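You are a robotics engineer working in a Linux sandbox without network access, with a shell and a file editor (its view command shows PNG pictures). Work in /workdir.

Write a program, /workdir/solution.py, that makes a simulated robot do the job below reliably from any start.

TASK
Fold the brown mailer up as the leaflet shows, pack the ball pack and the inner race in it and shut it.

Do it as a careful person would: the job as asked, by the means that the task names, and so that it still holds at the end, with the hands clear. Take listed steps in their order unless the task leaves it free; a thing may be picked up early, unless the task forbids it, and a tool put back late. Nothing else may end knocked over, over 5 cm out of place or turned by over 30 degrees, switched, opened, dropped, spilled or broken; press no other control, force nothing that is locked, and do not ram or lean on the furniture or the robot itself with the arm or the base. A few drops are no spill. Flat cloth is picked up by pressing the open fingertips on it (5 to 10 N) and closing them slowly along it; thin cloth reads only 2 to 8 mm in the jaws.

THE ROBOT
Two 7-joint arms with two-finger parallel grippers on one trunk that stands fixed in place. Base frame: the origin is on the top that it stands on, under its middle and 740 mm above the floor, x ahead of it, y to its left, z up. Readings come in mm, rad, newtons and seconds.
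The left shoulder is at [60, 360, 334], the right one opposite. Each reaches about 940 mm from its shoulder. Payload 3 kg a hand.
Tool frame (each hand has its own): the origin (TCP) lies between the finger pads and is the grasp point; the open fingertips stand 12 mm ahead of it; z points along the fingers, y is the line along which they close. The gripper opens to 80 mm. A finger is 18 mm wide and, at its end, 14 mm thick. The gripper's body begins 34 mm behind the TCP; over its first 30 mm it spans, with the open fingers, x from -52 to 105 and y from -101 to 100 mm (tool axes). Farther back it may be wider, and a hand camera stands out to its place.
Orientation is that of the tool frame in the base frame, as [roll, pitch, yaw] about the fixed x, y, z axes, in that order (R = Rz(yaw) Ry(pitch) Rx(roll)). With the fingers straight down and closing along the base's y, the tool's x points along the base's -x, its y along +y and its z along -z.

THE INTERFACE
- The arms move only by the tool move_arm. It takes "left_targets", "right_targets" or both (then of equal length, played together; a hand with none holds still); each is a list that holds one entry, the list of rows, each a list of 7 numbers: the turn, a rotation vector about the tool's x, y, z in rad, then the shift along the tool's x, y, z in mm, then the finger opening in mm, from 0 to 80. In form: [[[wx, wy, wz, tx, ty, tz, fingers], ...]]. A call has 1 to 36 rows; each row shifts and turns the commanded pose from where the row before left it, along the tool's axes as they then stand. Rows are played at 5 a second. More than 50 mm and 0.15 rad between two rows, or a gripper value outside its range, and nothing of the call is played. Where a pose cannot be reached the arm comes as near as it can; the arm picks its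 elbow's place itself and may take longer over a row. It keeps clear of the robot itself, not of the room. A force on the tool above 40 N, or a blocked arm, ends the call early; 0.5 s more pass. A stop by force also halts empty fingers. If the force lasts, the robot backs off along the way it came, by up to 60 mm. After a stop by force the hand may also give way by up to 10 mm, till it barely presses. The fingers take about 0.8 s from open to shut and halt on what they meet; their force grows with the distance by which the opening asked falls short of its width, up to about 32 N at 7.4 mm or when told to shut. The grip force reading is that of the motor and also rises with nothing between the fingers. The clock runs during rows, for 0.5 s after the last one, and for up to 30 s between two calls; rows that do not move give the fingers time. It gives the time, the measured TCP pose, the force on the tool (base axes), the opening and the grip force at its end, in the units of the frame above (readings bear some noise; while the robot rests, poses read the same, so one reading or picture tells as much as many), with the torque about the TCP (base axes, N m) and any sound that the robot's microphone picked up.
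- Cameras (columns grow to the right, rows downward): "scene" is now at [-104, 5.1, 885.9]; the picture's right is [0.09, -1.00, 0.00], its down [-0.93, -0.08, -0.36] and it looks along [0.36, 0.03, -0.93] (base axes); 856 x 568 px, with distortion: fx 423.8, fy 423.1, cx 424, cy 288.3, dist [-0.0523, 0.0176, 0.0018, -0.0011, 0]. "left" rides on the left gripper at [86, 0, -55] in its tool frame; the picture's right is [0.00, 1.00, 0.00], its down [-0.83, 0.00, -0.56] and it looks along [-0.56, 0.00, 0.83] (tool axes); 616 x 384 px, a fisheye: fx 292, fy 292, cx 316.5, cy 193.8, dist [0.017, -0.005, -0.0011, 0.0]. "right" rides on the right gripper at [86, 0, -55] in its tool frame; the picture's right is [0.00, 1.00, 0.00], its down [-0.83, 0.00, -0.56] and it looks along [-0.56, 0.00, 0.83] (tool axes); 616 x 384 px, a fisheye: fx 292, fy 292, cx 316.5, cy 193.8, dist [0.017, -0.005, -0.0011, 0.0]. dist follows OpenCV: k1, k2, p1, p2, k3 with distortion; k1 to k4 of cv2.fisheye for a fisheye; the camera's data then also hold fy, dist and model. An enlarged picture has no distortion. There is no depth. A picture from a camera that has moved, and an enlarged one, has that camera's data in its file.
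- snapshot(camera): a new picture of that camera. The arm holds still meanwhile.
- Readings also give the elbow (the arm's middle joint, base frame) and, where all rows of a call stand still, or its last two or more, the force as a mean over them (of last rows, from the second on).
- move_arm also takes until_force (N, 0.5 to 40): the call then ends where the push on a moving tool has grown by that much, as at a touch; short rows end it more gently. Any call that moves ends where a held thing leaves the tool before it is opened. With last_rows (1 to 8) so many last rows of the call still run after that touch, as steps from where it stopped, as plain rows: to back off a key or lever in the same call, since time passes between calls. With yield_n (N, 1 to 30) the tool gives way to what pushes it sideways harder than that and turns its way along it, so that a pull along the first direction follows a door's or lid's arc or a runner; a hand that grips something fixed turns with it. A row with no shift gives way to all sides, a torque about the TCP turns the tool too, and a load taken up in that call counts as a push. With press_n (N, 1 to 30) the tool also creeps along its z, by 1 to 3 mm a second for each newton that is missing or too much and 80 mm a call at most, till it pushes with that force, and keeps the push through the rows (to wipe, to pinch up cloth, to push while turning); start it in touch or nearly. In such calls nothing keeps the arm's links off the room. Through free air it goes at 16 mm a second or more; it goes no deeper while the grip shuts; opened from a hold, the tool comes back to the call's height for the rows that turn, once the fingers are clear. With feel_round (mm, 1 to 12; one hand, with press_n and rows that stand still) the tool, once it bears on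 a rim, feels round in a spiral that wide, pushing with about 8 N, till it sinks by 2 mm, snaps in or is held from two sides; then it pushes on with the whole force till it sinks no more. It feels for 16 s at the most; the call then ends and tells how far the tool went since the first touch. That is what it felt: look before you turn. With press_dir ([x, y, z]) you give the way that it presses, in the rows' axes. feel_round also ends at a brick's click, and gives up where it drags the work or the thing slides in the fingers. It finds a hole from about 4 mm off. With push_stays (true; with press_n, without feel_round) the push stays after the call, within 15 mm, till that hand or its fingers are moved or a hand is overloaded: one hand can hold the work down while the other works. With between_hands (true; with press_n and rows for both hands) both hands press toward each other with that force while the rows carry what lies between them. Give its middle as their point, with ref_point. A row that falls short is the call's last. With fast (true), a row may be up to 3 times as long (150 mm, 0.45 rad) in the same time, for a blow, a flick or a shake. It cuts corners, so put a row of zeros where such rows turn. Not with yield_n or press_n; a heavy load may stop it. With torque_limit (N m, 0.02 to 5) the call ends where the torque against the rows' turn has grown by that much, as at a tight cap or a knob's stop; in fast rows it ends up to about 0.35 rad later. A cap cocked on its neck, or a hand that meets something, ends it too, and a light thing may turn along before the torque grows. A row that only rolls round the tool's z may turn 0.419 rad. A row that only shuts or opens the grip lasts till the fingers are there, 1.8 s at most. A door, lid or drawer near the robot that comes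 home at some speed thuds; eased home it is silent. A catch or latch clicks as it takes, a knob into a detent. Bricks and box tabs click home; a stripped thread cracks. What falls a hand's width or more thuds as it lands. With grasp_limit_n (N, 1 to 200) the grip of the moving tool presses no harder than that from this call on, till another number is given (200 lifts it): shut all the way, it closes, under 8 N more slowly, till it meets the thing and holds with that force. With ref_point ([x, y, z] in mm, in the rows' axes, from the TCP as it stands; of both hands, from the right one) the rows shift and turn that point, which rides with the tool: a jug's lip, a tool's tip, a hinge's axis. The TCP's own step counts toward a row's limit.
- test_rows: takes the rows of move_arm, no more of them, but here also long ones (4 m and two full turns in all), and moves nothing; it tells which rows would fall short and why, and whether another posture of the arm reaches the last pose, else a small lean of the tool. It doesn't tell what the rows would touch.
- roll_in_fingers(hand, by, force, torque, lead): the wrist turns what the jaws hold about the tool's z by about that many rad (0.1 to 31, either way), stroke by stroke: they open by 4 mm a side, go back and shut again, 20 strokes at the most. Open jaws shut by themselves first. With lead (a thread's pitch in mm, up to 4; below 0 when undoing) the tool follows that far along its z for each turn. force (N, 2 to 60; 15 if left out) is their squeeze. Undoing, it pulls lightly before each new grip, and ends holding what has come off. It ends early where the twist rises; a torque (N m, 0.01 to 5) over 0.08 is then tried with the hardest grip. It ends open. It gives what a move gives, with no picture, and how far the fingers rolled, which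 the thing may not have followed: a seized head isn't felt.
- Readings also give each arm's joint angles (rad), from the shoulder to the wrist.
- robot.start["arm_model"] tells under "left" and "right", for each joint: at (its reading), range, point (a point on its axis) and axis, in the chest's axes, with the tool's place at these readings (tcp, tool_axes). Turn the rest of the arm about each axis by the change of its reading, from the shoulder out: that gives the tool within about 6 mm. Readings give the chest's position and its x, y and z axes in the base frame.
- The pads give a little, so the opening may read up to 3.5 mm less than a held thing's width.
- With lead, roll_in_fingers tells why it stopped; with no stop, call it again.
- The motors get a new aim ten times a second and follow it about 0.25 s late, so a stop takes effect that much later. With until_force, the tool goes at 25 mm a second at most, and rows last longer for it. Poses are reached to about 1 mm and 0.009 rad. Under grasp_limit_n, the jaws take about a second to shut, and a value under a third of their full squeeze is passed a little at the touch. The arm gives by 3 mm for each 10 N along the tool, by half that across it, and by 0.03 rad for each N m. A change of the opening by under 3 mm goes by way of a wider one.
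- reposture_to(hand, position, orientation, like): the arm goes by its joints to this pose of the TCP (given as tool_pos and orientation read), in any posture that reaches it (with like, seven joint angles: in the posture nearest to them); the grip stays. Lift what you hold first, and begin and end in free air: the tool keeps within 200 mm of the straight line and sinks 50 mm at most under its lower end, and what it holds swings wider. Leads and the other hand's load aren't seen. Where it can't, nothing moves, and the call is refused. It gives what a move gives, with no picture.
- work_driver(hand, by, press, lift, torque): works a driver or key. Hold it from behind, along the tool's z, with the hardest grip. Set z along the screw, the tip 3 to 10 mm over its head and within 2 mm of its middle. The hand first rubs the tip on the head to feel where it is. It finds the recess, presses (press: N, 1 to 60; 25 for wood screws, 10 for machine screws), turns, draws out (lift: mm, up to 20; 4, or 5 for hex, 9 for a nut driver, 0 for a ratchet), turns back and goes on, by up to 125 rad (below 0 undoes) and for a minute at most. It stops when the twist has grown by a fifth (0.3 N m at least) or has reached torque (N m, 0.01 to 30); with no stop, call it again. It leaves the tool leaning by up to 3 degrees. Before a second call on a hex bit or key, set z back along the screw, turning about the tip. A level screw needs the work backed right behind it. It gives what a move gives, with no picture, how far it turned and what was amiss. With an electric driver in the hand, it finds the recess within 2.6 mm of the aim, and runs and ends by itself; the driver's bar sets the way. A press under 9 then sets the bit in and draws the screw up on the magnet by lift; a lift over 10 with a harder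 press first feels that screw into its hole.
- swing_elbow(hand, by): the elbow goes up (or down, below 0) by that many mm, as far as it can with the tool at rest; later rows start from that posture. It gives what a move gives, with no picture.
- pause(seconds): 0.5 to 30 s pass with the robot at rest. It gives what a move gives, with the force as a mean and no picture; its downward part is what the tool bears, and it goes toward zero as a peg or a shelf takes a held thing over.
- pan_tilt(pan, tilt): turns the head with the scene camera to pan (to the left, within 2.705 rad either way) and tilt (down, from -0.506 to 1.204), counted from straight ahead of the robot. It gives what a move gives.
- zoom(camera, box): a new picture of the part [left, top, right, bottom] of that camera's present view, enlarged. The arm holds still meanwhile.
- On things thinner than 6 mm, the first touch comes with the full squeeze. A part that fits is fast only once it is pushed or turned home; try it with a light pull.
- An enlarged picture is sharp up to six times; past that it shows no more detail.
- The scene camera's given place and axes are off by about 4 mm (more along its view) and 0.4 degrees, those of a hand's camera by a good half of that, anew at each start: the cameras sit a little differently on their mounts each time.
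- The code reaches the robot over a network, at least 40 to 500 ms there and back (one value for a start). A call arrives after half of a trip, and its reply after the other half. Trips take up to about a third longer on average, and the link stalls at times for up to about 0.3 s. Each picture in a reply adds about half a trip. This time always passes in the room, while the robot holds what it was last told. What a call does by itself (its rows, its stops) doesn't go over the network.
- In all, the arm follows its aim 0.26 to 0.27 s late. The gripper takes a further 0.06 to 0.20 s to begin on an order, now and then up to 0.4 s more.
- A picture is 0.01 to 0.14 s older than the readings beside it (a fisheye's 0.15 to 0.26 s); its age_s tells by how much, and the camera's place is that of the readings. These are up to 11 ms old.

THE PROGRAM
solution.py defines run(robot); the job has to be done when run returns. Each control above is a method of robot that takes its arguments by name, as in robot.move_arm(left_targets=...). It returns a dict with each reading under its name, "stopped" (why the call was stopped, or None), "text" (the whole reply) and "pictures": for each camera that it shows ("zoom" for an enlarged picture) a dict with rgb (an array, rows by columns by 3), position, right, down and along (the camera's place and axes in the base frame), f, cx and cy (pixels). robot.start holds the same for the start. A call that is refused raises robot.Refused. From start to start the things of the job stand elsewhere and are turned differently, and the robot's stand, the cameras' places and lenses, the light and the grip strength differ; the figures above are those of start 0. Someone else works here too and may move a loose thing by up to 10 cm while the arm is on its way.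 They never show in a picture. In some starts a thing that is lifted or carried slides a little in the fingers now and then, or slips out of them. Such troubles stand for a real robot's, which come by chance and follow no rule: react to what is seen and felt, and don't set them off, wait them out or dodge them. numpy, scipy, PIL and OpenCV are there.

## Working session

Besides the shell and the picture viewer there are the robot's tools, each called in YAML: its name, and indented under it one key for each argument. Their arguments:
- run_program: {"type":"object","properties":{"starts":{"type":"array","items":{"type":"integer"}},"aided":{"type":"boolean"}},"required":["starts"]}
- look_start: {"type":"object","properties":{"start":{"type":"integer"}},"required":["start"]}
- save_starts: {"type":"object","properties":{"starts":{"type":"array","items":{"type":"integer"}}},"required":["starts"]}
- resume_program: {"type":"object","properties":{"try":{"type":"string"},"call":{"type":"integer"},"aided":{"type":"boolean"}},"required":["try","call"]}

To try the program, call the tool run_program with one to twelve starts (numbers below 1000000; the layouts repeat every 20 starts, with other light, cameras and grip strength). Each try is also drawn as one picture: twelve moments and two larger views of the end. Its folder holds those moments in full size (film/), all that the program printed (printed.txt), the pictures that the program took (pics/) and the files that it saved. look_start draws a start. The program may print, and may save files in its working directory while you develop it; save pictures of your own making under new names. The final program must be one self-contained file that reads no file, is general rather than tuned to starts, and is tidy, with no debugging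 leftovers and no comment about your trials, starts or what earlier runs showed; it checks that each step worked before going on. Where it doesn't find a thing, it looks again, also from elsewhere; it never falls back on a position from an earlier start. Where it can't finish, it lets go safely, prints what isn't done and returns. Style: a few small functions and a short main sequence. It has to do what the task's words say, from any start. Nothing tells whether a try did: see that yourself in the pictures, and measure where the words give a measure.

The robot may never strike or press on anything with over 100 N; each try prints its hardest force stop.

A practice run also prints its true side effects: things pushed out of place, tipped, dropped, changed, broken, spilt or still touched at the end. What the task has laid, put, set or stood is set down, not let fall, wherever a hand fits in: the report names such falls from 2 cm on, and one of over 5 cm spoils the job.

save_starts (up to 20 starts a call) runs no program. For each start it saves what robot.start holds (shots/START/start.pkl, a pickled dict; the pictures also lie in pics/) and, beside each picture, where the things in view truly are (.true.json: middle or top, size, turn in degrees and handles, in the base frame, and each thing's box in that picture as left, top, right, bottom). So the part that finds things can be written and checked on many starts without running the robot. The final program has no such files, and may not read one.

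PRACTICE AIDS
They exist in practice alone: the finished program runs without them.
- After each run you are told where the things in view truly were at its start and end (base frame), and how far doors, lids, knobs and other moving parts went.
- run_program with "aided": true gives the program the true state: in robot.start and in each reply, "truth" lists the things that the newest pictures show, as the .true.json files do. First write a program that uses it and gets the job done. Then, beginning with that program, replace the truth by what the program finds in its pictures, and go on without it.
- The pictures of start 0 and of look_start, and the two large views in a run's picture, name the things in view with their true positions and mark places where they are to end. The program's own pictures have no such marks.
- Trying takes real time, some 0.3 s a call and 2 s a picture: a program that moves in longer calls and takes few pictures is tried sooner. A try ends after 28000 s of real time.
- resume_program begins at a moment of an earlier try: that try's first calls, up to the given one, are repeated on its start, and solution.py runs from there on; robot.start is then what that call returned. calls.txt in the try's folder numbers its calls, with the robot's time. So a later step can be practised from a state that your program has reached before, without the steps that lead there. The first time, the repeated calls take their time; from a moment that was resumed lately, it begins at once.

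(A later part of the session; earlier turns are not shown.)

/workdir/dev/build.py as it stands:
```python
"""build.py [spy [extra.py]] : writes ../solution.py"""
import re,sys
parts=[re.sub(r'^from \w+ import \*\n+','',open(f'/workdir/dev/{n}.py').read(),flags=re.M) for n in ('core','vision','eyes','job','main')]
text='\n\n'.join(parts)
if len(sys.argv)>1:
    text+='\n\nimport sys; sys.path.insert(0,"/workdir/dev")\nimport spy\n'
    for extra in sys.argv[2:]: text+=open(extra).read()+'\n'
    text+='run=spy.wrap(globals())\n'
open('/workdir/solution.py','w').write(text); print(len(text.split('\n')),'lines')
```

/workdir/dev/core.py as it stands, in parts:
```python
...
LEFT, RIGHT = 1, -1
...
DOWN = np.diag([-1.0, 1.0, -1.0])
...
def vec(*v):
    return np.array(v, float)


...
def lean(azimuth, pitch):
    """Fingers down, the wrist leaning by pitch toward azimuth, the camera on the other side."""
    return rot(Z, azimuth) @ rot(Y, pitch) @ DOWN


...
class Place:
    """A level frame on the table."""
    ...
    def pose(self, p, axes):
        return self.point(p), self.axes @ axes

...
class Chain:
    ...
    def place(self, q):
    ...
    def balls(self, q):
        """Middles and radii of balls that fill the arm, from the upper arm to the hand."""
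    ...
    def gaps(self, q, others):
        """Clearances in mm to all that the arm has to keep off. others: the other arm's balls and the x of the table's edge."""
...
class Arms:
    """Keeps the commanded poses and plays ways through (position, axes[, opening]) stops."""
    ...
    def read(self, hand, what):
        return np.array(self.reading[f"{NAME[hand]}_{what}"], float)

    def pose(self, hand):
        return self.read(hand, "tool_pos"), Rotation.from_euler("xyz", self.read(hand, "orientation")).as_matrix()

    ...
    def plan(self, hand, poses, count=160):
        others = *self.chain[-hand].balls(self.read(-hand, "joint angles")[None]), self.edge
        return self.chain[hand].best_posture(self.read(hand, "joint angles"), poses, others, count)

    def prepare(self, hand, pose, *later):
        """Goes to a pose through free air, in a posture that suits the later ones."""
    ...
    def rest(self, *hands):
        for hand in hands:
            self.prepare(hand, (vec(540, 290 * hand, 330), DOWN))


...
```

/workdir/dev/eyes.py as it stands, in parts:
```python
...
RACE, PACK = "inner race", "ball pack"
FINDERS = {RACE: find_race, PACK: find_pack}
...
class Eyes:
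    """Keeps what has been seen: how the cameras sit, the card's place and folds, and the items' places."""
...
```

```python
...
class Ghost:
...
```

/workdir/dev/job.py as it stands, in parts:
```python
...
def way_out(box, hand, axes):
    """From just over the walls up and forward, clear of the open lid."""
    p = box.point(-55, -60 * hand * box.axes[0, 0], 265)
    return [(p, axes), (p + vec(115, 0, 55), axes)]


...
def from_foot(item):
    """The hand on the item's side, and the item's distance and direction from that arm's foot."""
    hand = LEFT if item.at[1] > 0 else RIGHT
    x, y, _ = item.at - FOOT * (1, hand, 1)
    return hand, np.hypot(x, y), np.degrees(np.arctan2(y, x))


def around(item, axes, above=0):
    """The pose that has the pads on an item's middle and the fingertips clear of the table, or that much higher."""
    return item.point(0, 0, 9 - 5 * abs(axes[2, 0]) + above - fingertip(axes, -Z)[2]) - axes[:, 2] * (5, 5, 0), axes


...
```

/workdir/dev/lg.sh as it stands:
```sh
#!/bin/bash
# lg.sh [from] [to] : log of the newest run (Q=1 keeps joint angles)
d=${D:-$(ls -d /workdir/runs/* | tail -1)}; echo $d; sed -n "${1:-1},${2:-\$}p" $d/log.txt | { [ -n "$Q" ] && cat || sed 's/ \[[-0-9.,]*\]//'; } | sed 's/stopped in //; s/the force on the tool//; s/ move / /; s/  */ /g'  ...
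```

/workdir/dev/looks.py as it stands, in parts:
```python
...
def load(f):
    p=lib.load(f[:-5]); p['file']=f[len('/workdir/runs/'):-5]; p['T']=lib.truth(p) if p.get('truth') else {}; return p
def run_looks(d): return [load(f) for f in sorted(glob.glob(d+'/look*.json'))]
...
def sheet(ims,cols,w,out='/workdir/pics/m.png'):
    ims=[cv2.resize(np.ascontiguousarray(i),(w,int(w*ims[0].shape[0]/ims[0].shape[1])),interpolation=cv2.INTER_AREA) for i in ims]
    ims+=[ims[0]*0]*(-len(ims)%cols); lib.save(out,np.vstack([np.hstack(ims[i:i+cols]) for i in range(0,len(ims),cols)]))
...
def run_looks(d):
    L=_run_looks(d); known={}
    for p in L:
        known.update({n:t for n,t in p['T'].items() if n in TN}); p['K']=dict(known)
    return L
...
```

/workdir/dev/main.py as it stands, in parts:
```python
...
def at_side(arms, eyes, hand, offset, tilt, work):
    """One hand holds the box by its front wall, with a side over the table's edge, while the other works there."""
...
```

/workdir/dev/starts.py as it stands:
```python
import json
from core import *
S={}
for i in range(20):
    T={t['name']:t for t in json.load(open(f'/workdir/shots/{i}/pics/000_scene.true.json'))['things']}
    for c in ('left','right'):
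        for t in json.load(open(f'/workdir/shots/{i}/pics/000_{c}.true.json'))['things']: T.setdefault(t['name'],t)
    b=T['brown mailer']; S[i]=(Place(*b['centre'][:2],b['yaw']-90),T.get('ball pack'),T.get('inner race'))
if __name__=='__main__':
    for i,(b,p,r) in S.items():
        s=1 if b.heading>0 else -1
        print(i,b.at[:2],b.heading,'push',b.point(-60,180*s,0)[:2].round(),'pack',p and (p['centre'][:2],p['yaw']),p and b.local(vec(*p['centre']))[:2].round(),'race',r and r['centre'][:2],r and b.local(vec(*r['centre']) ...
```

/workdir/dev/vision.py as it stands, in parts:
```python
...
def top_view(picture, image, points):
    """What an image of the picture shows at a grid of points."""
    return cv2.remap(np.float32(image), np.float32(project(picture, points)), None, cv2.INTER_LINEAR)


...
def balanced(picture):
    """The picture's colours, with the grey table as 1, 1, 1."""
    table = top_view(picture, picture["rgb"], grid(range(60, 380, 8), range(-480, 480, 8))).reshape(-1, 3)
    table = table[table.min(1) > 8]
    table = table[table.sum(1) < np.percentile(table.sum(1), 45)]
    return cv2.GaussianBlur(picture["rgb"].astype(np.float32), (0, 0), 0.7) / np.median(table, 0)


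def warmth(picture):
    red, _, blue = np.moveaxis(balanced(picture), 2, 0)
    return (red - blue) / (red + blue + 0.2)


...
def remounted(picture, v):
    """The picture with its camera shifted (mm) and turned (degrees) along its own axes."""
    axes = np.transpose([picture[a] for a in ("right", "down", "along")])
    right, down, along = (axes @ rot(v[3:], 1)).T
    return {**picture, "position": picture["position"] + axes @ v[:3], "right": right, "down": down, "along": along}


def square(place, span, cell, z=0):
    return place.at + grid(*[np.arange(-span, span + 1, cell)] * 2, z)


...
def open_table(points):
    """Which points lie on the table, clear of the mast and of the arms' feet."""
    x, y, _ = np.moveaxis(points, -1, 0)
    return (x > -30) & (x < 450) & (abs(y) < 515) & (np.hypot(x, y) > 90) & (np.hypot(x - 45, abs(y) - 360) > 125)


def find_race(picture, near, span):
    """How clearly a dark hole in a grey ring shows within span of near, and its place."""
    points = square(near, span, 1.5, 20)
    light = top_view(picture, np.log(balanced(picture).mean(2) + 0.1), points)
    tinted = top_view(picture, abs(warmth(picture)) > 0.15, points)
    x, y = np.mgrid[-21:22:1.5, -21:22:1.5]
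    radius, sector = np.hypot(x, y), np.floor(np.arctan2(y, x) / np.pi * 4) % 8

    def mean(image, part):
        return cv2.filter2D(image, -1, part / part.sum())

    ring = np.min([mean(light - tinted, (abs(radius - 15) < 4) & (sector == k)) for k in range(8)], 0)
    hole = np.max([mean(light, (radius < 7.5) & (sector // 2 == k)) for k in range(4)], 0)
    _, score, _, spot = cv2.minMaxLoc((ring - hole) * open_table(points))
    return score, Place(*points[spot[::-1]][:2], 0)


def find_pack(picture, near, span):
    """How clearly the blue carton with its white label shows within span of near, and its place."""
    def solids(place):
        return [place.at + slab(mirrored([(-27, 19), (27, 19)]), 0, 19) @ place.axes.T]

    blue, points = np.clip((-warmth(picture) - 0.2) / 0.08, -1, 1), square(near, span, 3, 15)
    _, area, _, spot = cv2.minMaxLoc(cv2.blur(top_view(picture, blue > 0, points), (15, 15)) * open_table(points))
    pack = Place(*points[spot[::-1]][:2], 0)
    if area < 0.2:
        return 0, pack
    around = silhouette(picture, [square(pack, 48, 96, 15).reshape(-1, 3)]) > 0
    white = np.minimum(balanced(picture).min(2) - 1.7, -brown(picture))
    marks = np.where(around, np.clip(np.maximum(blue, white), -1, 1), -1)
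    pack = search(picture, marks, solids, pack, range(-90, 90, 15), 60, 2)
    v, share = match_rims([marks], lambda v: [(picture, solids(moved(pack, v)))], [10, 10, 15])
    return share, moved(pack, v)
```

```bash
cd /workdir/dev; D=../runs/052_start21 ./lg.sh 1 40; for s in 24 25 30 33 41; do echo; grep -h "CARD\|ITEM\|SURVEY\|PRINT\|==" ../runs/052_start$s/log.txt | cut -c1-200 | awk '!s[$0]++' | head -$([ $s = 33 ] && echo 90 || echo 22); done
```

```text
../runs/052_start21
== find the mailer
1 2 repo survey:931 l p[539.5,290.1,329.7] F[0,-1,0] g80.1 | @269,-26,2 y76 t0
2 4 repo survey:931 r p[540.1,-290.7,330.2] F[0,0,0] g80.2 | @269,-26,2 y76 t0
3 5 pan_ survey:521 | @269,-26,2 y76 t0
4 0 snap survey:522 look001 | @269,-26,2 y76 t0
5 0 zoom scene:499 look002 | @269,-26,2 y76 t0
 CARD [276.2 -31. ] 166.0 err [ 7.1 -4.9 0. ] share 0.00 
6 0 zoom scene:499 look003 | @269,-26,2 y76 t0
7 8 repo from_above:508 r p[357.0,-199.4,245.3] F[0,0,0] g80.2 | @269,-26,2 y76 t0
9 0 snap from_hand:504 look004 | @269,-26,2 y76 t0
10 12 repo from_above:508 r p[338.0,68.8,244.8] F[1,-1,0] g80.2 | @269,-26,2 y76 t0
12 0 snap from_hand:504 look005 | @269,-26,2 y76 t0
13 18 repo from_above:508 r p[282.7,-0.1,264.7] F[0,-1,-1] g80.2 | @269,-26,2 y76 t0
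15 0 snap from_hand:504 look006 | @269,-26,2 y76 t0
16 22 repo survey:525 r p[540.5,-290.4,329.4] F[0,1,0] g80.2 | @269,-26,2 y76 t0
 SURVEY edge 399 {'scene': array([-2.8, 5.2, -3.2, -0.1, -0.2, -0.3]), 'right': array([-0.4, 1.5, 1.7, -0.1, -0.1, -0.1])}
== the inner race aside
17 0 zoom scene:499 look007 | @269,-26,2 y76 t0
 ITEM inner race [ 339.5 -280.5] 0 err [-0.5 2.5] -85.0
18 28 repo carry:823 r p[340.2,-280.3,150.5] F[0,-1,0] g80.2 | @269,-26,2 y76 t0
19 30 carry:825 r p[341.8,-281.6,101.6] F[0,0,1] g80.2 | @269,-26,2 y76 t0
21 0 snap from_hand:504 look008 | @269,-26,2 y76 t0
 ITEM inner race [ 339. -282.5] 0 err [-1. 0.5] -85.0
22 33 carry:825 r p[343.6,-283.6,47.0] F[0,0,-1] g80.2 | @269,-26,2 y76 t0
24 0 snap from_hand:504 look009 | @269,-26,2 y76 t0
 ITEM inner race [ 223. -421.] 0 err [-117. -138.] -85.0
 PRINT the inner race aside: the inner race has been moved
25 35 repo withdraw:924 l p[539.6,289.9,329.8] F[0,0,1] g80.1 | @269,-26,2 y76 t0
26 37 let_go:663 r p[342.5,-283.6,48.1] F[1,0,0] g70.1 | @269,-26,2 y76 t0
27 38 withdraw:922 r p[355.6,-285.0,178.0] F[1,0,1] g70.1 | @269,-26,2 y76 t0
28 40 repo withdraw:924 r p[540.1,-289.9,329.7] F[1,0,0] g70.1 | @269,-26,2 y76 t0
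29 0 zoom scene:499 look010 | @269,-26,2 y76 t0
 ITEM inner race [ 339.5 -280.5] 0 err [-0.5 2.5] -85.0
30 45 repo carry:823 r p[340.1,-280.7,150.4] F[1,1,0] g70.1 | @269,-26,2 y76 t0
31 46 carry:825 r p[340.9,-280.8,100.6] F[0,0,0] g79.9 | @269,-26,2 y76 t0
33 0 snap from_hand:504 look011 | @269,-26,2 y76 t0
 ITEM inner race [ 339. -281.] 0 err [-1. 2.] -85.0
34 49 carry:825 r p[340.1,-282.1,45.1] F[0,0,-1] g79.9 | @269,-26,2 y76 t0
36 0 snap from_hand:504 look012 | @269,-26,2 y76 t0
 ITEM inner race [ 221.5 -419.5] 0 err [-118.5 -136.5] -85.0

== find the mailer
  CARD [224.5  -8.2] -164.6 err [-1.5  3.8  0.4] share 0.00 
  SURVEY edge 348 {'scene': array([-0.4,  3.6,  1.6,  0.2,  0.1,  0.1]), 'right': array([ 0.6, -0.9,  3.7,  0. ,  0.2,  0.1])}
== move the inner race aside
  ITEM inner race [ 210.5 -294. ] 0 err [0.5 1. ] 20.0
  ITEM inner race [ 208.5 -294.5] 0 err [-1.5  0.5] 20.0
  ITEM inner race [ 211.  -293.5] 0 err [1.  1.5] 20.0
  ITEM inner race [ 305. -342.] 0 err [-1.  2.] -1.0
== move the ball pack aside
  ITEM ball pack [298.2 318.2] 71 err [-0.8  2.2] -109.0
  ITEM ball pack [294.1 316. ] 71 err [-4.9  0. ] -109.0
  ITEM ball pack [293.7 316.3] 71 err [-5.3  0.3] -109.0
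  ITEM ball pack [309.4 346.1] -92 err [-0.6  2.1] -92.0
== bring the blank to the table's edge
  CARD [224.2 -10. ] -164.7 err [-1.8  2.   0.3] share 0.00 
  CARD [245.9 -15.8] -172.3 err [-2.1  2.2 -0.3] share 0.00 
  CARD [276.5 -27.4] 176.4 err [-1.7  1.7  0.4] share 0.00 
== raise the front wall
  CARD [276.6 -26.8] 176.5 err [-1.2  1.7  0. ] share 0.00 front58
  CARD [272.2  77.2] 1.0 err [-1.4  1.8  0. ] share 0.00 front52
== raise the back wall
  CARD [272.7  77.3] 0.9 err [-1.   1.9  0. ] share 0.00 front51 back-1

== find the mailer
  CARD [187.8 -24.8] -151.2 err [-10.2  -0.8   0.8] share 0.00 
  SURVEY edge 350 {'scene': array([-0. , -0.6,  5.8,  0.5,  0. ,  0.5]), 'right': array([-1.7,  2.1, -4.2, -0.1, -0.1, -0. ])}
== move the inner race aside
  ITEM inner race [ 225.5 -291. ] 0 err [ 1.5 -2. ] 145.0
  ITEM inner race [ 223.5 -290. ] 0 err [-0.5 -1. ] 145.0
  ITEM inner race [ 311.  -346.5] 0 err [ 1.  -1.5] 127.0
== move the ball pack aside
  ITEM ball pack [226.7 321.6] -88 err [1.7 2.6] 93.0
  ITEM ball pack [227.3 322.3] -87 err [2.3 3.3] 93.0
  ITEM ball pack [227.5 322.3] -87 err [2.5 3.3] 93.0
  ITEM ball pack [310.1 348.3] -94 err [2.1 2.3] 86.0
== bring the blank to the table's edge
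  CARD [198.  -24.1] -151.6 err [ 0.  -0.1  0.4] share 0.00 
  CARD [278.8 -48.7] 174.2 err [ 0.  -0.1  0.1] share 0.00 
== raise the front wall
  CARD [278.9 -48.2] 174.1 err [-0.   0.   0.1] share 0.00 front55
  CARD [274.   72.6] 0.9 err [ 0.3  0.6 -0.2] share 0.00 front52
== raise the back wall
  CARD [274.3  72.6] 0.9 err [ 0.5  0.6 -0.1] share 0.00 front52 back-0
  CARD [269.2  73.3] 2.2 err [ 0.5  0.4 -0. ] share 0.00 front49 back96 lbe-35 rbe-35
== fold the left ears in

== find the mailer
  CARD [235.4  11.2] 178.4 err [3.4 2.2 0.4] share 0.00 
  SURVEY edge 398 {'scene': array([-0.9,  4.6,  7.2, -0.1,  0.1, -0. ]), 'right': array([ 0.1,  0.3, -1.1, -0.2, -0. ,  0. ])}
== move the inner race aside
  ITEM inner race [  68. -219.] 0 err [-1.  2.] -97.0
  ITEM inner race [  67.5 -221. ] 0 err [-1.5  0. ] -97.0
  ITEM inner race [  68.5 -220. ] 0 err [-0.5  1. ] -97.0
  ITEM inner race [ 344. -345.] 0 err [-1.  1.] -150.0
== move the ball pack aside
  ITEM ball pack [138.2 248.3] -54 err [-0.8  2.3] -54.0
  ITEM ball pack [136.7 244.3] -54 err [-2.3 -1.7] -54.0
  ITEM ball pack [136.6 244. ] -54 err [-2.4 -2. ] -54.0
  PRINT move the ball pack aside: something is under the fingers
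  ITEM ball pack [136.5 244. ] -54 err [-2.5 -2. ] -54.0
  ITEM ball pack [136.7 243.6] -54 err [-2.3 -2.4] -54.0
  ITEM ball pack [343.8 346.9] -3 err [-0.2  1.9] -3.0
== bring the blank to the table's edge
  CARD [230.2  10.1] 178.4 err [-1.8  1.1  0.4] share 0.00 
  CARD [273.   45.5] -158.9 err [-1.1  1.1  0.1] share 0.00 
  CARD [343.4  29.3] -178.3 err [-1.2  1.   0.1] share 0.00 
== raise the front wall
  CARD [343.3  29.3] -178.3 err [-1.3  1.   0.2] share 0.00 

== find the mailer
  CARD [267.1  35.7] 150.5 err [-5.6  3.5  0.5] share 0.00 
  SURVEY edge 399 {'scene': array([-1.9, -0.2, -7. ,  0.3,  0.3,  0.2]), 'right': array([ 1. ,  1.1, -0.3, -0.2,  0. ,  0.1])}
== move the inner race aside
  ITEM inner race [ 227. -327.] 0 err [-1. -1.] -150.0
== move the ball pack aside
  ITEM ball pack [209.5 304.4] -81 err [0.5 1.4] 99.0
  ITEM ball pack [211.6 301.9] -81 err [ 2.6 -1.1] 99.0
  ITEM ball pack [211.6 302. ] -81 err [ 2.6 -1. ] 99.0
  ITEM ball pack [345.2 346.3] -94 err [0.2 1.3] 87.0
== bring the blank to the table's edge
  CARD [271.5  32.9] 150.3 err [-1.3  0.6  0.3] share 0.00 
  CARD [345.4  49.6] 176.4 err [-1.   0.8 -0.1] share 0.00 
== raise the front wall
  CARD [345.4  49.7] 176.4 err [-1.   0.8 -0.1] share 0.00 
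  CARD [346.3  49.3] 176.2 err [-0.6  0.6 -0.1] share 0.00 front57
  CARD [300.6  52.5] 0.8 err [-1.2  0.5 -0.3] share 0.00 front47
== raise the back wall
  CARD [300.9  52.6] 0.8 err [-0.9  0.6 -0.3] share 0.00 front47 back-0
  CARD [297.   53.5] 1.8 err [-0.7  0.6 -0.4] share 0.00 front45 back97 lbe-35 rbe-35
== fold the left ears in
  CARD [297.   53.6] 1.8 err [-0.7  0.6 -0.4] share 0.00 front45 back97 lbe-35 rbe-35
  CARD [342.5  -0.4] 0.9 err [-0.8  0.6 -0. ] share 0.00 front47 back89 lbe86 rbe-35 lfe86
== fold the right ears in
  CARD [342.5  -0.3] 0.9 err [-0.8  0.7 -0. ] share 0.00 front47 back89 lbe86 rbe-35 lfe86
  CARD [341.7  -2.8] -0.9 err [-0.7  0.6  0. ] share 0.00 front47 back89 lbe86 rbe86 lfe86 rfe86
== lock the left side wall
  CARD [341.7  -2.8] -0.9 err [-0.7  0.5  0. ] share 0.00 front47 back89 lbe86 rbe86 lfe86 rfe86
  CARD [334.7   1.5] -0.2 err [-0.3  0.5 -0.2] share 0.00 front85 back87 lbe86 rbe86 lfe86 rfe86 lou90 lto82 lin98
== lock the right side wall
  CARD [334.7   1.6] -0.2 err [-0.3  0.6 -0.2] share 0.00 front85 back87 lbe86 rbe86 lfe86 rfe86 lou90 lto82 lin98
  CARD [334.    0.3] 0.1 err [-0.6  0.3 -0.2] share 0.00 front87 back91 lbe86 rbe86 lfe86 rfe86 lou90 lto82 lin98 rou90 rto82 rin98
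== pack the inner race
  CARD [334.    0.3] 0.0 err [-0.6  0.3 -0.3] share 0.00 front87 back91 lbe86 rbe86 lfe86 rfe86 lou90 lto82 lin98 rou90 rto82 rin98
  ITEM inner race [ 226.5 -326. ] 0 err [-1.5  0. ] -150.0
  CARD [335.6   0.8] 1.4 err [-0.4  0.5  0.1] share 0.00 front87 back91 lbe86 rbe86 lfe86 rfe86 lou90 lto82 lin98 rou90 rto82 rin98
  ITEM inner race [ 345.5 -249. ] 0 err [-1.5  0. ] -140.0
  ITEM inner race [ 345.  -249.5] 0 err [-2.  -0.5] -140.0
  ITEM inner race [ 205.  -122.5] 0 err [-142.   126.5] -140.0
  PRINT pack the inner race: the inner race has been moved
  ITEM inner race [ 205.  -125.5] 0 err [-142.   123.5] -140.0
  CARD [335.7   0.8] 1.3 err [-0.3  0.5  0.1] share 0.00 front87 back91 lbe86 rbe86 lfe86 rfe86 lou90 lto82 lin98 rou90 rto82 rin98
  CARD [335.7   0.8] 1.4 err [-0.3  0.5  0.1] share 0.00 front86 back91 lbe86 rbe86 lfe86 rfe86 lou90 lto82 lin98 rou90 rto82 rin98
  ITEM inner race [ 347. -249.] 0 err [0. 0.] -140.0
  ITEM inner race [ 238.  -389.5] 0 err [-109.  -140.5] -140.0
  ITEM inner race [ 344.5 -250. ] 0 err [-2.5 -1. ] -140.0
  ITEM inner race [326. -27.] 0 err [ 0. -1.] -145.0
== pack the ball pack
  ITEM ball pack [345.1 346.2] -94 err [0.1 1.2] 87.0
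  ITEM ball pack [344.9 343.1] -94 err [-0.1 -1.9] 87.0
  ITEM ball pack [346.  344.2] -92 err [ 1.  -0.8] 87.0
  ITEM ball pack [321.6  20.4] -89 err [-0.4 -7.6] 91.0
== fold the right wing
  CARD [335.7   0.8] 1.3 err [-0.3  0.5  0.1] share 0.00 front87 back91 lbe86 rbe86 lfe86 rfe86 lou90 lto82 lin98 rou90 rto82 rin98 rwi-1
  CARD [334.7  -2.5] 0.0 err [-0.3  0.5  0. ] share 0.00 front87 back90 lbe86 rbe86 lfe86 rfe86 lou90 lto82 lin98 rou90 rto82 rin98 rwi97
== fold the left wing
  CARD [334.6  -2.5] 0.1 err [-0.4  0.5  0.1] share 0.00 front88 back90 lbe86 rbe86 lfe86 rfe86 lou90 lto82 lin98 rou90 rto82 rin98 rwi97 lwi0
  CARD [335.1   0.7] 0.1 err [-0.6  0.4 -0.2] share 0.00 front88 back90 lbe86 rbe86 lfe86 rfe86 lou90 lto82 lin98 rou90 rto82 rin98 rwi97 lwi95
== turn the box
  CARD [318.8   0.2] 114.8 err [-1.5  0.5  0. ] share 0.00 front90 back89 lbe86 rbe86 lfe86 rfe86 lou90 lto82 lin98 rou90 rto82 rin98 rwi96 lwi93
== crease the tuck
== shut the lid
  CARD [310.6  18.8] 115.3 err [-1.4  0.8  0. ] share 0.00 front90 back91 lbe86 rbe86 lfe86 rfe86 lou90 lto82 lin98 rou90 rto82 rin98 rwi97 lwi93 lid-0 tuck37
  CARD [310.5  23.7] 115.5 err [-0.3  0.  -0.2] share 0.00 front86 back89 lbe86 rbe86 lfe86 rfe86 lou90 lto82 lin98 rou90 rto82 rin98 rwi93 lwi93 lid90 tuck88
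  PRINT The mailer is folded, packed and shut.

== find the mailer
  CARD [267.6 -18.3] 166.2 err [-1.5  7.9  0.2] share 0.00 
  SURVEY edge 399 {'scene': array([ 1.9,  1.3, -6.8,  0.2,  0.4, -0.2]), 'right': array([ 1.9,  0.1, -0.2, -0.2, -0. , -0.2])}
== move the inner race aside
  ITEM inner race [ 339.5 -285. ] 0 err [-0.5 -2. ] -85.0
  ITEM inner race [ 339. -284.] 0 err [-1. -1.] -85.0
  ITEM inner race [ 217. -424.] 0 err [-123. -141.] -85.0
  PRINT move the inner race aside: the inner race has been moved
  ITEM inner race [ 215.5 -422.5] 0 err [-124.5 -139.5] -85.0
  ITEM inner race [ 217.  -422.5] 0 err [-123.  -139.5] -85.0
  ITEM inner race [ 215.5 -424. ] 0 err [-124.5 -141. ] -85.0
  ITEM inner race [ 215.5 -143.5] 0 err [-124.5  139.5] -85.0
  PRINT Not done: move the inner race aside; move the ball pack aside; bring the blank to the table's edge; raise the front wall; raise the back wall; fold the left ears in; fold the right ears in; lo
```

```bash
cd /workdir/dev; python -c "
from looks import *
fs=['052_start21/look008','052_start21/look009','052_start30/look015','052_start30/look016']
L=[load('/workdir/runs/'+f+'.json') for f in fs]; print([p['tag'] for p in L])
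sheet([p['rgb'] for p in L],2,616)"; grep -n "== move the ball" ../runs/052_start30/log.txt; D=../runs/052_start30 ./lg.sh 42 75;  D=../runs/052_start24 Q=1 ./lg.sh | sed -n '/== fold the left ears/,+8p' ; D=../runs/052_start24 Q=1 ./lg.sh | grep -B4 '== fold the left ears'
```

```text
['item_aside/park/carry/item_below/from_hand', 'item_aside/park/carry/item_below/from_hand', 'item_aside/park/carry/item_below/from_hand', 'item_aside/park/carry/item_below/from_hand']
37:== move the ball pack aside
../runs/052_start30
38 0 snap from_hand:504 look012 | @232,9,2 y88 t0
 ITEM ball pack [136.7 244.3] -54 err [-2.3 -1.7] -54.0
39 62 carry:825 l p[138.2,241.4,42.7] F[0,0,0] g79.8 | @232,9,2 y88 t0
41 0 snap from_hand:504 look013 | @232,9,2 y88 t0
 ITEM ball pack [136.6 244. ] -54 err [-2.4 -2. ] -54.0
42 64 carry:829 l p[138.2,241.4,42.7] F[0,0,0] g79.8 | @232,9,2 y88 t0
43 66 carry:830 l p[139.2,241.1,19.4] F[0,1,2]T0.15 g79.8 row 5 (left hand): changed by as much as w | @232,9,2 y88 t0
 PRINT the ball pack aside: something is under the fingers
44 68 let_go:663 l p[139.3,241.2,20.3] F[1,0,-1] g69.8 | @232,9,2 y88 t0
45 70 withdraw:922 l p[270.5,192.4,290.0] F[0,2,0] g69.8 | @232,9,2 y88 t0
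46 72 repo withdraw:924 l p[540.2,290.1,329.9] F[1,1,0] g69.8 | @232,9,2 y88 t0
47 73 repo withdraw:924 r p[539.6,-290.1,329.9] F[0,-1,-1] g80.1 | @232,9,2 y88 t0
48 0 zoom scene:499 look014 | @232,9,2 y88 t0
 ITEM ball pack [138.2 248.3] -54 err [-0.8 2.3] -54.0
49 79 repo carry:823 l p[140.5,245.4,147.7] F[0,1,0] g69.8 | @232,9,2 y88 t0
50 80 carry:825 l p[140.5,243.7,98.5] F[-1,0,1] g79.7 | @232,9,2 y88 t0
52 0 snap from_hand:504 look015 | @232,9,2 y88 t0
 ITEM ball pack [136.5 244. ] -54 err [-2.5 -2. ] -54.0
53 83 carry:825 l p[138.5,239.4,43.7] F[0,0,0] g79.7 | @232,9,2 y88 t0
55 0 snap from_hand:504 look016 | @232,9,2 y88 t0
 ITEM ball pack [136.7 243.6] -54 err [-2.3 -2.4] -54.0
56 85 carry:829 l p[139.7,238.4,43.4] F[1,0,0] g79.7 | @232,9,2 y88 t0
57 87 carry:830 l p[138.3,240.3,19.1] F[0,2,2]T0.17 g79.7 | @232,9,2 y88 t0
58 89 carry:832 l p[138.4,240.1,19.5] F[-2,1,4] g37.6 G38 | @232,9,2 y88 t0
59 92 carry:836 l p[348.0,345.3,28.1] F[0,1,-1] g37.6 G38 | @232,9,2 y88 t0
60 93 carry:837 l p[349.1,344.7,19.7] F[-2,0,9] g37.6 G38 | @232,9,2 y88 t0
61 96 carry:839 l p[349.3,344.8,19.7] F[0,0,0] g44.6 | @232,9,2 y88 t0
62 99 park:853 l p[407.7,326.1,169.1] F[1,0,0] g79.6 | @232,9,2 y88 t0
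63 101 repo park:854 l p[539.8,290.1,329.3] F[-1,0,1] g79.6 | @232,9,2 y88 t0
64 0 zoom scene:499 look017 | @232,9,2 y88 t0
 ITEM ball pack [343.8 346.9] -3 err [-0.2 1.9] -3.0
== bring the blank to the table's edge
65 0 zoom scene:499 look018 | @232,9,2 y88 t0
 CARD [230.2 10.1] 178.4 err [-1.8 1.1 0.4] share 0.00 
== fold the left ears in
115 0 zoom scene:499 look023 | lbe-35 B95 rbe-35 @267,77,2 y273 t0
 CARD [265.7 78.8] 2.7 err [-1.1 1.6 0.2] share 0.00 front48 back96 lbe-35 rbe-35
REFUSED reposture_to grip_front_wall it found no way there; nothing moved
 PRINT fold the left ears in: it found no way there; nothing moved
116 280 repo withdraw:924 l p[540.2,290.2,329.7] F[-1,0,0] g0.0 [0.1,-0.2,0.0,2.3,0.0,1.0,0.1] | lbe-35 B95 rbe-35 @267,77,2 y273 t0
117 281 repo withdraw:924 r p[539.6,-290.2,330.1] F[1,0,0] g72.5 [0.2,-0.2,-0.0,2.3,-0.0,1.0,0.1] | lbe-35 B95 rbe-35 @267,77,2 y273 t0
118 0 zoom scene:499 look024 | lbe-35 B95 rbe-35 @267,77,2 y273 t0
 CARD [265.7 78.8] 2.7 err [-1.2 1.6 0.2] share 0.00 front49 back96 lbe-35 rbe-35
112 272 repo raise_back_w:696 l p[540.3,290.1,329.7] F[0,1,1] g0.0 [0.1,-0.2,0.0,2.3,0.0,1.0,0.1] | rbe-35 B95 F51 lbe-35 @267,77,2 y273 t0
113 274 repo raise_back_w:696 r p[540.5,-291.1,330.2] F[-1,1,0] g72.5 [0.2,-0.2,-0.0,2.3,-0.0,1.0,0.1] | lbe-35 B95 rbe-35 @267,77,2 y273 t0
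114 0 zoom scene:499 look022 | lbe-35 B95 rbe-35 @267,77,2 y273 t0
 CARD [265.7 78.9] 2.7 err [-1.2 1.7 0.2] share 0.00 front49 back96 lbe-35 rbe-35
== fold the left ears in
```

View /workdir/pics/m.png

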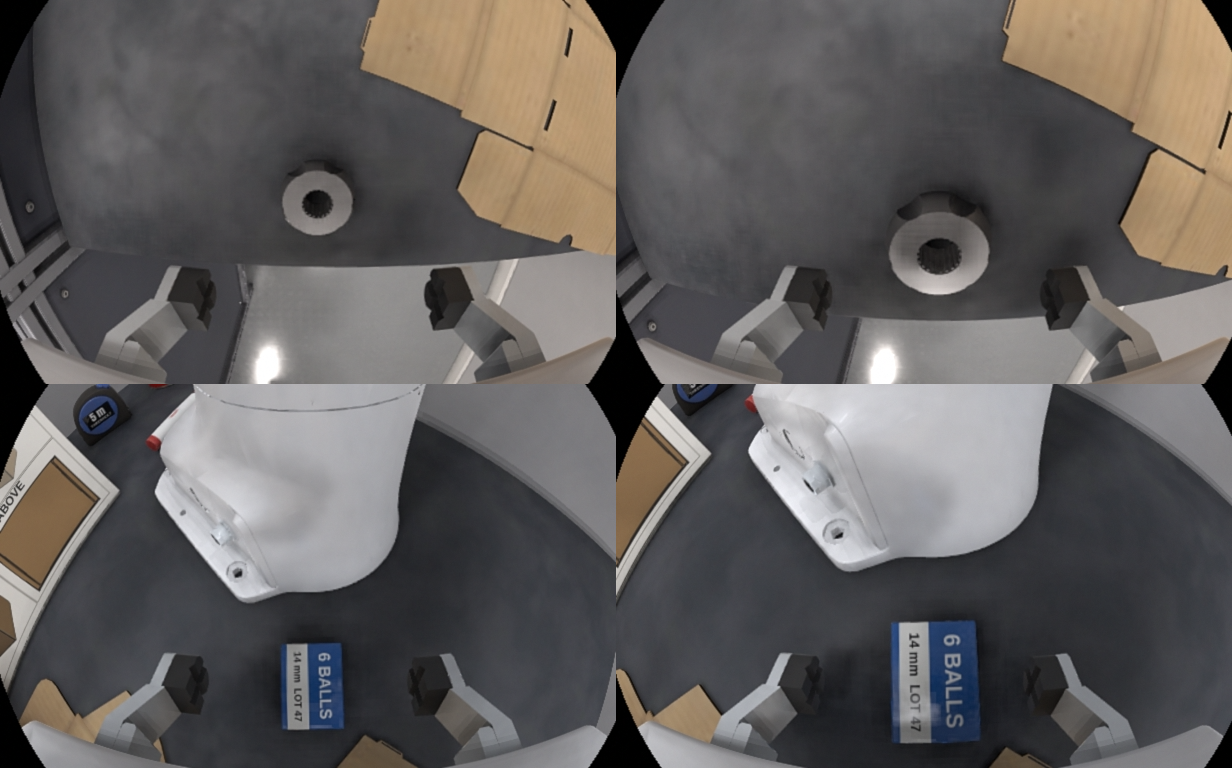

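```bash
cd /workdir/dev; python - <<'EOF'
import re
s=open('vision.py').read()
old=s[s.index('def find_race'):s.index('def find_pack')]
new='''def find_race(picture, near, span):
    """How clearly a dark hole in a grey ring shows within span of near, and its place."""
    points = square(near, span, 1.5, 20)
    light = top_view(picture, np.log(balanced(picture).mean(2) + 0.1), points)
    tinted = top_view(picture, abs(warmth(picture)) > 0.15, points)
    x, y = np.mgrid[-21:22:1.5, -21:22:1.5]
    radius, sector = np.hypot(x, y), np.floor(np.arctan2(y, x) / np.pi * 4) % 8

    def mean(image, part):
        return cv2.filter2D(image, -1, part / part.sum(), borderType=cv2.BORDER_CONSTANT)

    ring = np.min([mean(light - tinted, (abs(radius - 15) < 4) & (sector == k)) for k in range(8)], 0)
    hole = np.max([mean(light, (radius < 7.5) & (sector // 2 == k)) for k in range(4)], 0)
    in_view = mean(top_view(picture, lens_field(picture), points), radius < 21) > 0.99
    _, score, _, spot = cv2.minMaxLoc((ring - hole) * in_view * open_table(points))
    return score, Place(*points[spot[::-1]][:2], 0)


'''
s=s.replace(old,new)
s=s.replace('''def find_race(picture''','''def lens_field(picture):
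    """The pixels that are well inside a fisheye's round field."""
    rows, columns = np.indices(picture["rgb"].shape[:2])
    return np.hypot(columns - picture["cx"], rows - picture["cy"]) < (picture["f"] if picture.get("model") == "fisheye" else np.inf)


def find_race(picture''')
open('vision.py','w').write(s)
EOF
cat > v8.py <<'EOF'
from looks import *
from eyes import *
import sys
for d in sorted(glob.glob('/workdir/runs/%s_start*'%sys.argv[1])):
    for p in run_looks(d):
        if 'item_below' in p['tag']:
            for name in FINDERS:
                t=p['T'].get(name)
                if t and np.hypot(*(np.array(t['centre'])-p['position'])[:2])<150:
                    q=remounted(p,np.array(p['state']['mounts'].get(p['camera'],[0]*6),float))
                    s,pl=FINDERS[name](q,Place(*t['centre'][:2],0),140); s2,_=FINDERS[name](q,Place(t['centre'][0]+170,t['centre'][1],0),140) ; s3,_=FINDERS[name](q,Place(t['centre'][0]-170,t['centre'][1],0),140)
                    print(p['file'],name,'z%.0f'%p['position'][2],'%.2f'%s,(pl.at-t['centre'])[:2],'false %.2f %.2f'%(s2,s3))
EOF
OMP_NUM_THREADS=1 python v8.py 052 | awk 'NR<=70'
```

```text
052_start21/look008 inner race z173 1.22 [-0.5  1. ] false 0.11 0.02
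052_start21/look009 inner race z118 0.82 [-0.5  1. ] false 0.21 0.05
052_start21/look011 inner race z172 1.18 [-0.5  2.5] false 0.11 0.02
052_start21/look012 inner race z116 0.79 [-2.  1.] false 0.19 0.08
052_start21/look014 inner race z172 1.24 [-2.  1.] false 0.06 0.02
052_start21/look015 inner race z118 0.79 [-0.5  1. ] false 0.18 0.06
052_start21/look017 inner race z173 1.28 [-0.5  1. ] false 0.06 0.02
052_start21/look018 inner race z117 0.80 [-0.5  1. ] false 0.20 0.08
052_start21/look020 inner race z173 1.24 [-0.5  1. ] false 0.07 0.02
052_start21/look021 inner race z116 0.78 [-0.5  1. ] false 0.18 0.06
052_start21/look023 inner race z172 1.24 [-0.5  1. ] false 0.08 0.02
052_start21/look024 inner race z116 0.78 [-0.5  1. ] false 0.20 0.07
052_start21/look026 inner race z173 1.31 [-2.  1.] false 0.07 0.03
052_start21/look027 inner race z118 0.80 [-0.5  1. ] false 0.23 0.05
052_start21/look029 inner race z174 1.24 [-0.5  1. ] false 0.06 0.02
052_start21/look030 inner race z117 0.75 [-0.5  2.5] false 0.20 0.08
052_start24/look008 inner race z196 1.31 [-0.5 -0.5] false 0.26 0.01
052_start24/look009 inner race z142 1.09 [1. 1.] false 0.00 -0.00
052_start24/look012 ball pack z186 0.96 [-4.9  0. ] false 0.00 0.00
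052_start24/look013 ball pack z130 0.77 [-5.3  0.3] false 0.00 0.00
052_start25/look008 inner race z196 1.08 [-0.5 -0.5] false 0.18 0.01
052_start25/look009 inner race z141 0.69 [ 1. -2.] false 0.02 0.01
052_start25/look012 ball pack z197 1.00 [2.3 3.3] false 0.00 0.00
052_start25/look013 ball pack z142 1.00 [2.5 3.3] false 0.00 0.00
052_start30/look008 inner race z200 1.55 [-2.  1.] false 0.12 0.12
052_start30/look009 inner race z145 1.57 [-0.5  1. ] false 0.01 0.03
052_start30/look012 ball pack z199 0.88 [-2.3 -1.7] false 0.00 0.00
052_start30/look013 ball pack z144 0.88 [-2.4 -2. ] false 0.00 0.00
052_start30/look015 ball pack z200 0.88 [-2.5 -2. ] false 0.00 0.00
052_start30/look016 ball pack z145 0.79 [-2.3 -2.4] false 0.00 0.00
052_start30/look036 inner race z173 1.44 [-0.5  1. ] false 0.12 0.04
052_start30/look037 inner race z117 1.17 [-2.  -0.5] false 0.20 0.08
052_start30/look040 inner race z171 1.45 [-2.  -0.5] false 0.11 0.05
052_start30/look041 inner race z117 1.20 [-2.  -0.5] false 0.20 0.08
052_start30/look044 inner race z171 1.46 [-2.  -0.5] false 0.11 0.05
052_start30/look045 inner race z117 1.21 [-2.  -0.5] false 0.24 0.07
052_start30/look048 inner race z173 1.47 [-0.5  1. ] false 0.11 0.04
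052_start30/look049 inner race z118 1.20 [-2.  1.] false 0.20 0.07
052_start30/look052 inner race z171 1.44 [-2.  -0.5] false 0.12 0.05
052_start30/look053 inner race z116 1.17 [-2.  -0.5] false 0.20 0.04
052_start30/look056 inner race z174 1.44 [-2.  -0.5] false 0.11 0.04
052_start30/look057 inner race z120 1.16 [-2.  -0.5] false 0.18 0.08
052_start30/look060 inner race z173 1.41 [-0.5  1. ] false 0.14 0.05
052_start30/look061 inner race z118 1.18 [-2.  -0.5] false 0.23 0.04
052_start30/look064 inner race z172 1.44 [-2.  -0.5] false 0.11 0.05
052_start30/look065 inner race z116 1.15 [-2.  -0.5] false 0.20 0.05
052_start33/look009 ball pack z200 0.92 [ 2.6 -1.1] false 0.00 0.00
052_start33/look010 ball pack z145 0.95 [ 2.6 -1. ] false 0.00 0.00
052_start33/look029 inner race z197 0.96 [-2.  -0.5] false 0.08 0.03
052_start33/look030 inner race z142 0.46 [-2.  1.] false -0.00 0.01
052_start33/look033 inner race z173 1.67 [-2.  -0.5] false 0.19 0.05
052_start33/look034 inner race z117 1.21 [-2.  -0.5] false 0.01 0.06
052_start33/look037 inner race z172 1.58 [-2.  -0.5] false 0.15 0.05
052_start33/look038 inner race z117 1.25 [-2.  -0.5] false 0.03 0.06
052_start33/look041 inner race z173 1.55 [-2.  -0.5] false 0.18 0.05
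052_start33/look042 inner race z118 1.25 [-2.  -0.5] false 0.07 0.04
052_start33/look045 inner race z172 1.50 [-2.  -0.5] false 0.16 0.05
052_start33/look046 inner race z115 1.20 [-2.  -0.5] false 0.03 0.04
052_start33/look049 inner race z173 1.69 [-2.  -0.5] false 0.18 0.04
052_start33/look050 inner race z116 1.29 [-2.  -0.5] false 0.07 0.04
052_start33/look056 ball pack z172 0.77 [-0.1 -1.9] false 0.00 0.00
052_start33/look057 ball pack z117 0.88 [ 1.  -0.8] false 0.00 0.00
052_start41/look008 inner race z172 1.07 [-0.5 -2. ] false 0.05 0.02
052_start41/look009 inner race z116 0.80 [-0.5 -2. ] false 0.28 0.02
052_start41/look011 inner race z172 1.08 [-2. -2.] false 0.07 0.02
052_start41/look012 inner race z118 0.86 [-0.5 -2. ] false 0.27 0.02
052_start41/look014 inner race z171 1.04 [-2. -2.] false 0.10 0.02
052_start41/look015 inner race z116 0.81 [-2.  -0.5] false 0.24 0.02
052_start41/look017 inner race z172 1.00 [-2. -2.] false 0.07 0.03
052_start41/look018 inner race z116 0.83 [-0.5 -2. ] false 0.28 0.02
```

```bash
cd /workdir/dev; cat > g19.py <<'EOF'
from main import *
from ghost import Ghost,Track
import ghost
G=Ghost(); arms=Arms(G); arms.edge=350; arms.rest(LEFT,RIGHT)
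class E: pass
for box in Place(266,79,2.7),Place(297,53,1.8):
    axes=box.axes@lean(90,10); pose=way_out(box,RIGHT,axes)[1]
    q,room=arms.plan(RIGHT,[pose]); ch=arms.chain[RIGHT]; others=*arms.chain[LEFT].balls(arms.read(LEFT,'joint angles')[None]),350
    now=arms.read(RIGHT,'joint angles')
    print(pose[0],q.round(2),room,[round(ch.gaps((now+t*(q-now))[None],others)['arm'].min()) for t in np.linspace(0,1,8)])
from starts import S
for i in 10,:
    for name,t in zip((PACK,RACE),S[i][1:]):
        item=Place(*t['centre'][:2],t['yaw']); hand,_,direction=from_foot(item)
        for pitch in 40,45,50,55:
            print(name,pitch,[(int(az),round(arms.plan(hand,[around(item,lean(az,pitch),a) for a in (130,0)],24)[1],0)) for az in direction+np.arange(-45,46,15)])
EOF
OMP_NUM_THREADS=1 python g19.py
```

```text
[323.2 136.3 320. ] [ 1.1  0.1  0.   1.9 -0.1  1.3 -0.5] 45.0 [374, 309, 249, 201, 172, 130, 82, 74]
[355.1 111.2 320. ] [ 1.   0.1  0.   1.9 -0.1  1.2 -0.5] 45.0 [374, 314, 259, 213, 183, 143, 98, 70]
ball pack 40 [(-100, np.float64(-37.0)), (-85, np.float64(-19.0)), (-70, np.float64(-10.0)), (-55, np.float64(-7.0)), (-40, np.float64(-6.0)), (-25, np.float64(-8.0)), (-10, np.float64(-15.0))]
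ball pack 45 [(-100, np.float64(-20.0)), (-85, np.float64(-6.0)), (-70, np.float64(1.0)), (-55, np.float64(4.0)), (-40, np.float64(4.0)), (-25, np.float64(1.0)), (-10, np.float64(-7.0))]
ball pack 50 [(-100, np.float64(-6.0)), (-85, np.float64(5.0)), (-70, np.float64(11.0)), (-55, np.float64(14.0)), (-40, np.float64(13.0)), (-25, np.float64(10.0)), (-10, np.float64(0.0))]
ball pack 55 [(-100, np.float64(-9.0)), (-85, np.float64(4.0)), (-70, np.float64(12.0)), (-55, np.float64(20.0)), (-40, np.float64(21.0)), (-25, np.float64(18.0)), (-10, np.float64(7.0))]
inner race 40 [(41, np.float64(-24.0)), (56, np.float64(-26.0)), (71, np.float64(-30.0)), (86, np.float64(-30.0)), (101, np.float64(-38.0)), (116, np.float64(-43.0)), (131, np.float64(-56.0))]
inner race 45 [(41, np.float64(-13.0)), (56, np.float64(-13.0)), (71, np.float64(-17.0)), (86, np.float64(-22.0)), (101, np.float64(-43.0)), (116, np.float64(-49.0)), (131, np.float64(-65.0))]
inner race 50 [(41, np.float64(-5.0)), (56, np.float64(-9.0)), (71, np.float64(-20.0)), (86, np.float64(-26.0)), (101, np.float64(-55.0)), (116, np.float64(-60.0)), (131, np.float64(-78.0))]
inner race 55 [(41, np.float64(-1.0)), (56, np.float64(-9.0)), (71, np.float64(-23.0)), (86, np.float64(-34.0)), (101, np.float64(-64.0)), (116, np.float64(-67.0)), (131, np.float64(-84.0))]
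```

```bash
cd /workdir/dev; cat > x1.py <<'EOF'
def run(robot):
    arms=Arms(robot); arms.edge=348; eyes=Eyes(arms)
    eyes.folds={'front':53,'back':90}; eyes.seen={'front':48}
    class Stop(Exception): pass
    def go(*a,**k): raise Stop
    arms.go=go; plan=arms.plan
    def plan2(h,poses,count=160):
        q,room=plan(h,poses,count); print('   plan',h,poses[0][0].round(),np.round(q,2).tolist(),round(room),'from',arms.read(h,'joint angles').round(2).tolist()); return q,room
    arms.plan=plan2
    for box,aside in (Place(265.7,78.8,2.7),0),(Place(265.7,78.8,2.7),1),(Place(297,53,1.8),0),(Place(280,65,1.8),0),(Place(265,30,1.8),0):
        arms.rest(RIGHT,LEFT); eyes.box=box
        if aside: arms.prepare(LEFT,(vec(470,400,520),DOWN))
        try: at_side(arms,eyes,LEFT,25,10,None)
        except Stop: print('OK',box.at,aside)
        except robot.Refused as e: print('REFUSED',box.at,aside,e)
EOF
python build.py spy x1.py
```

```text
1109 lines
```

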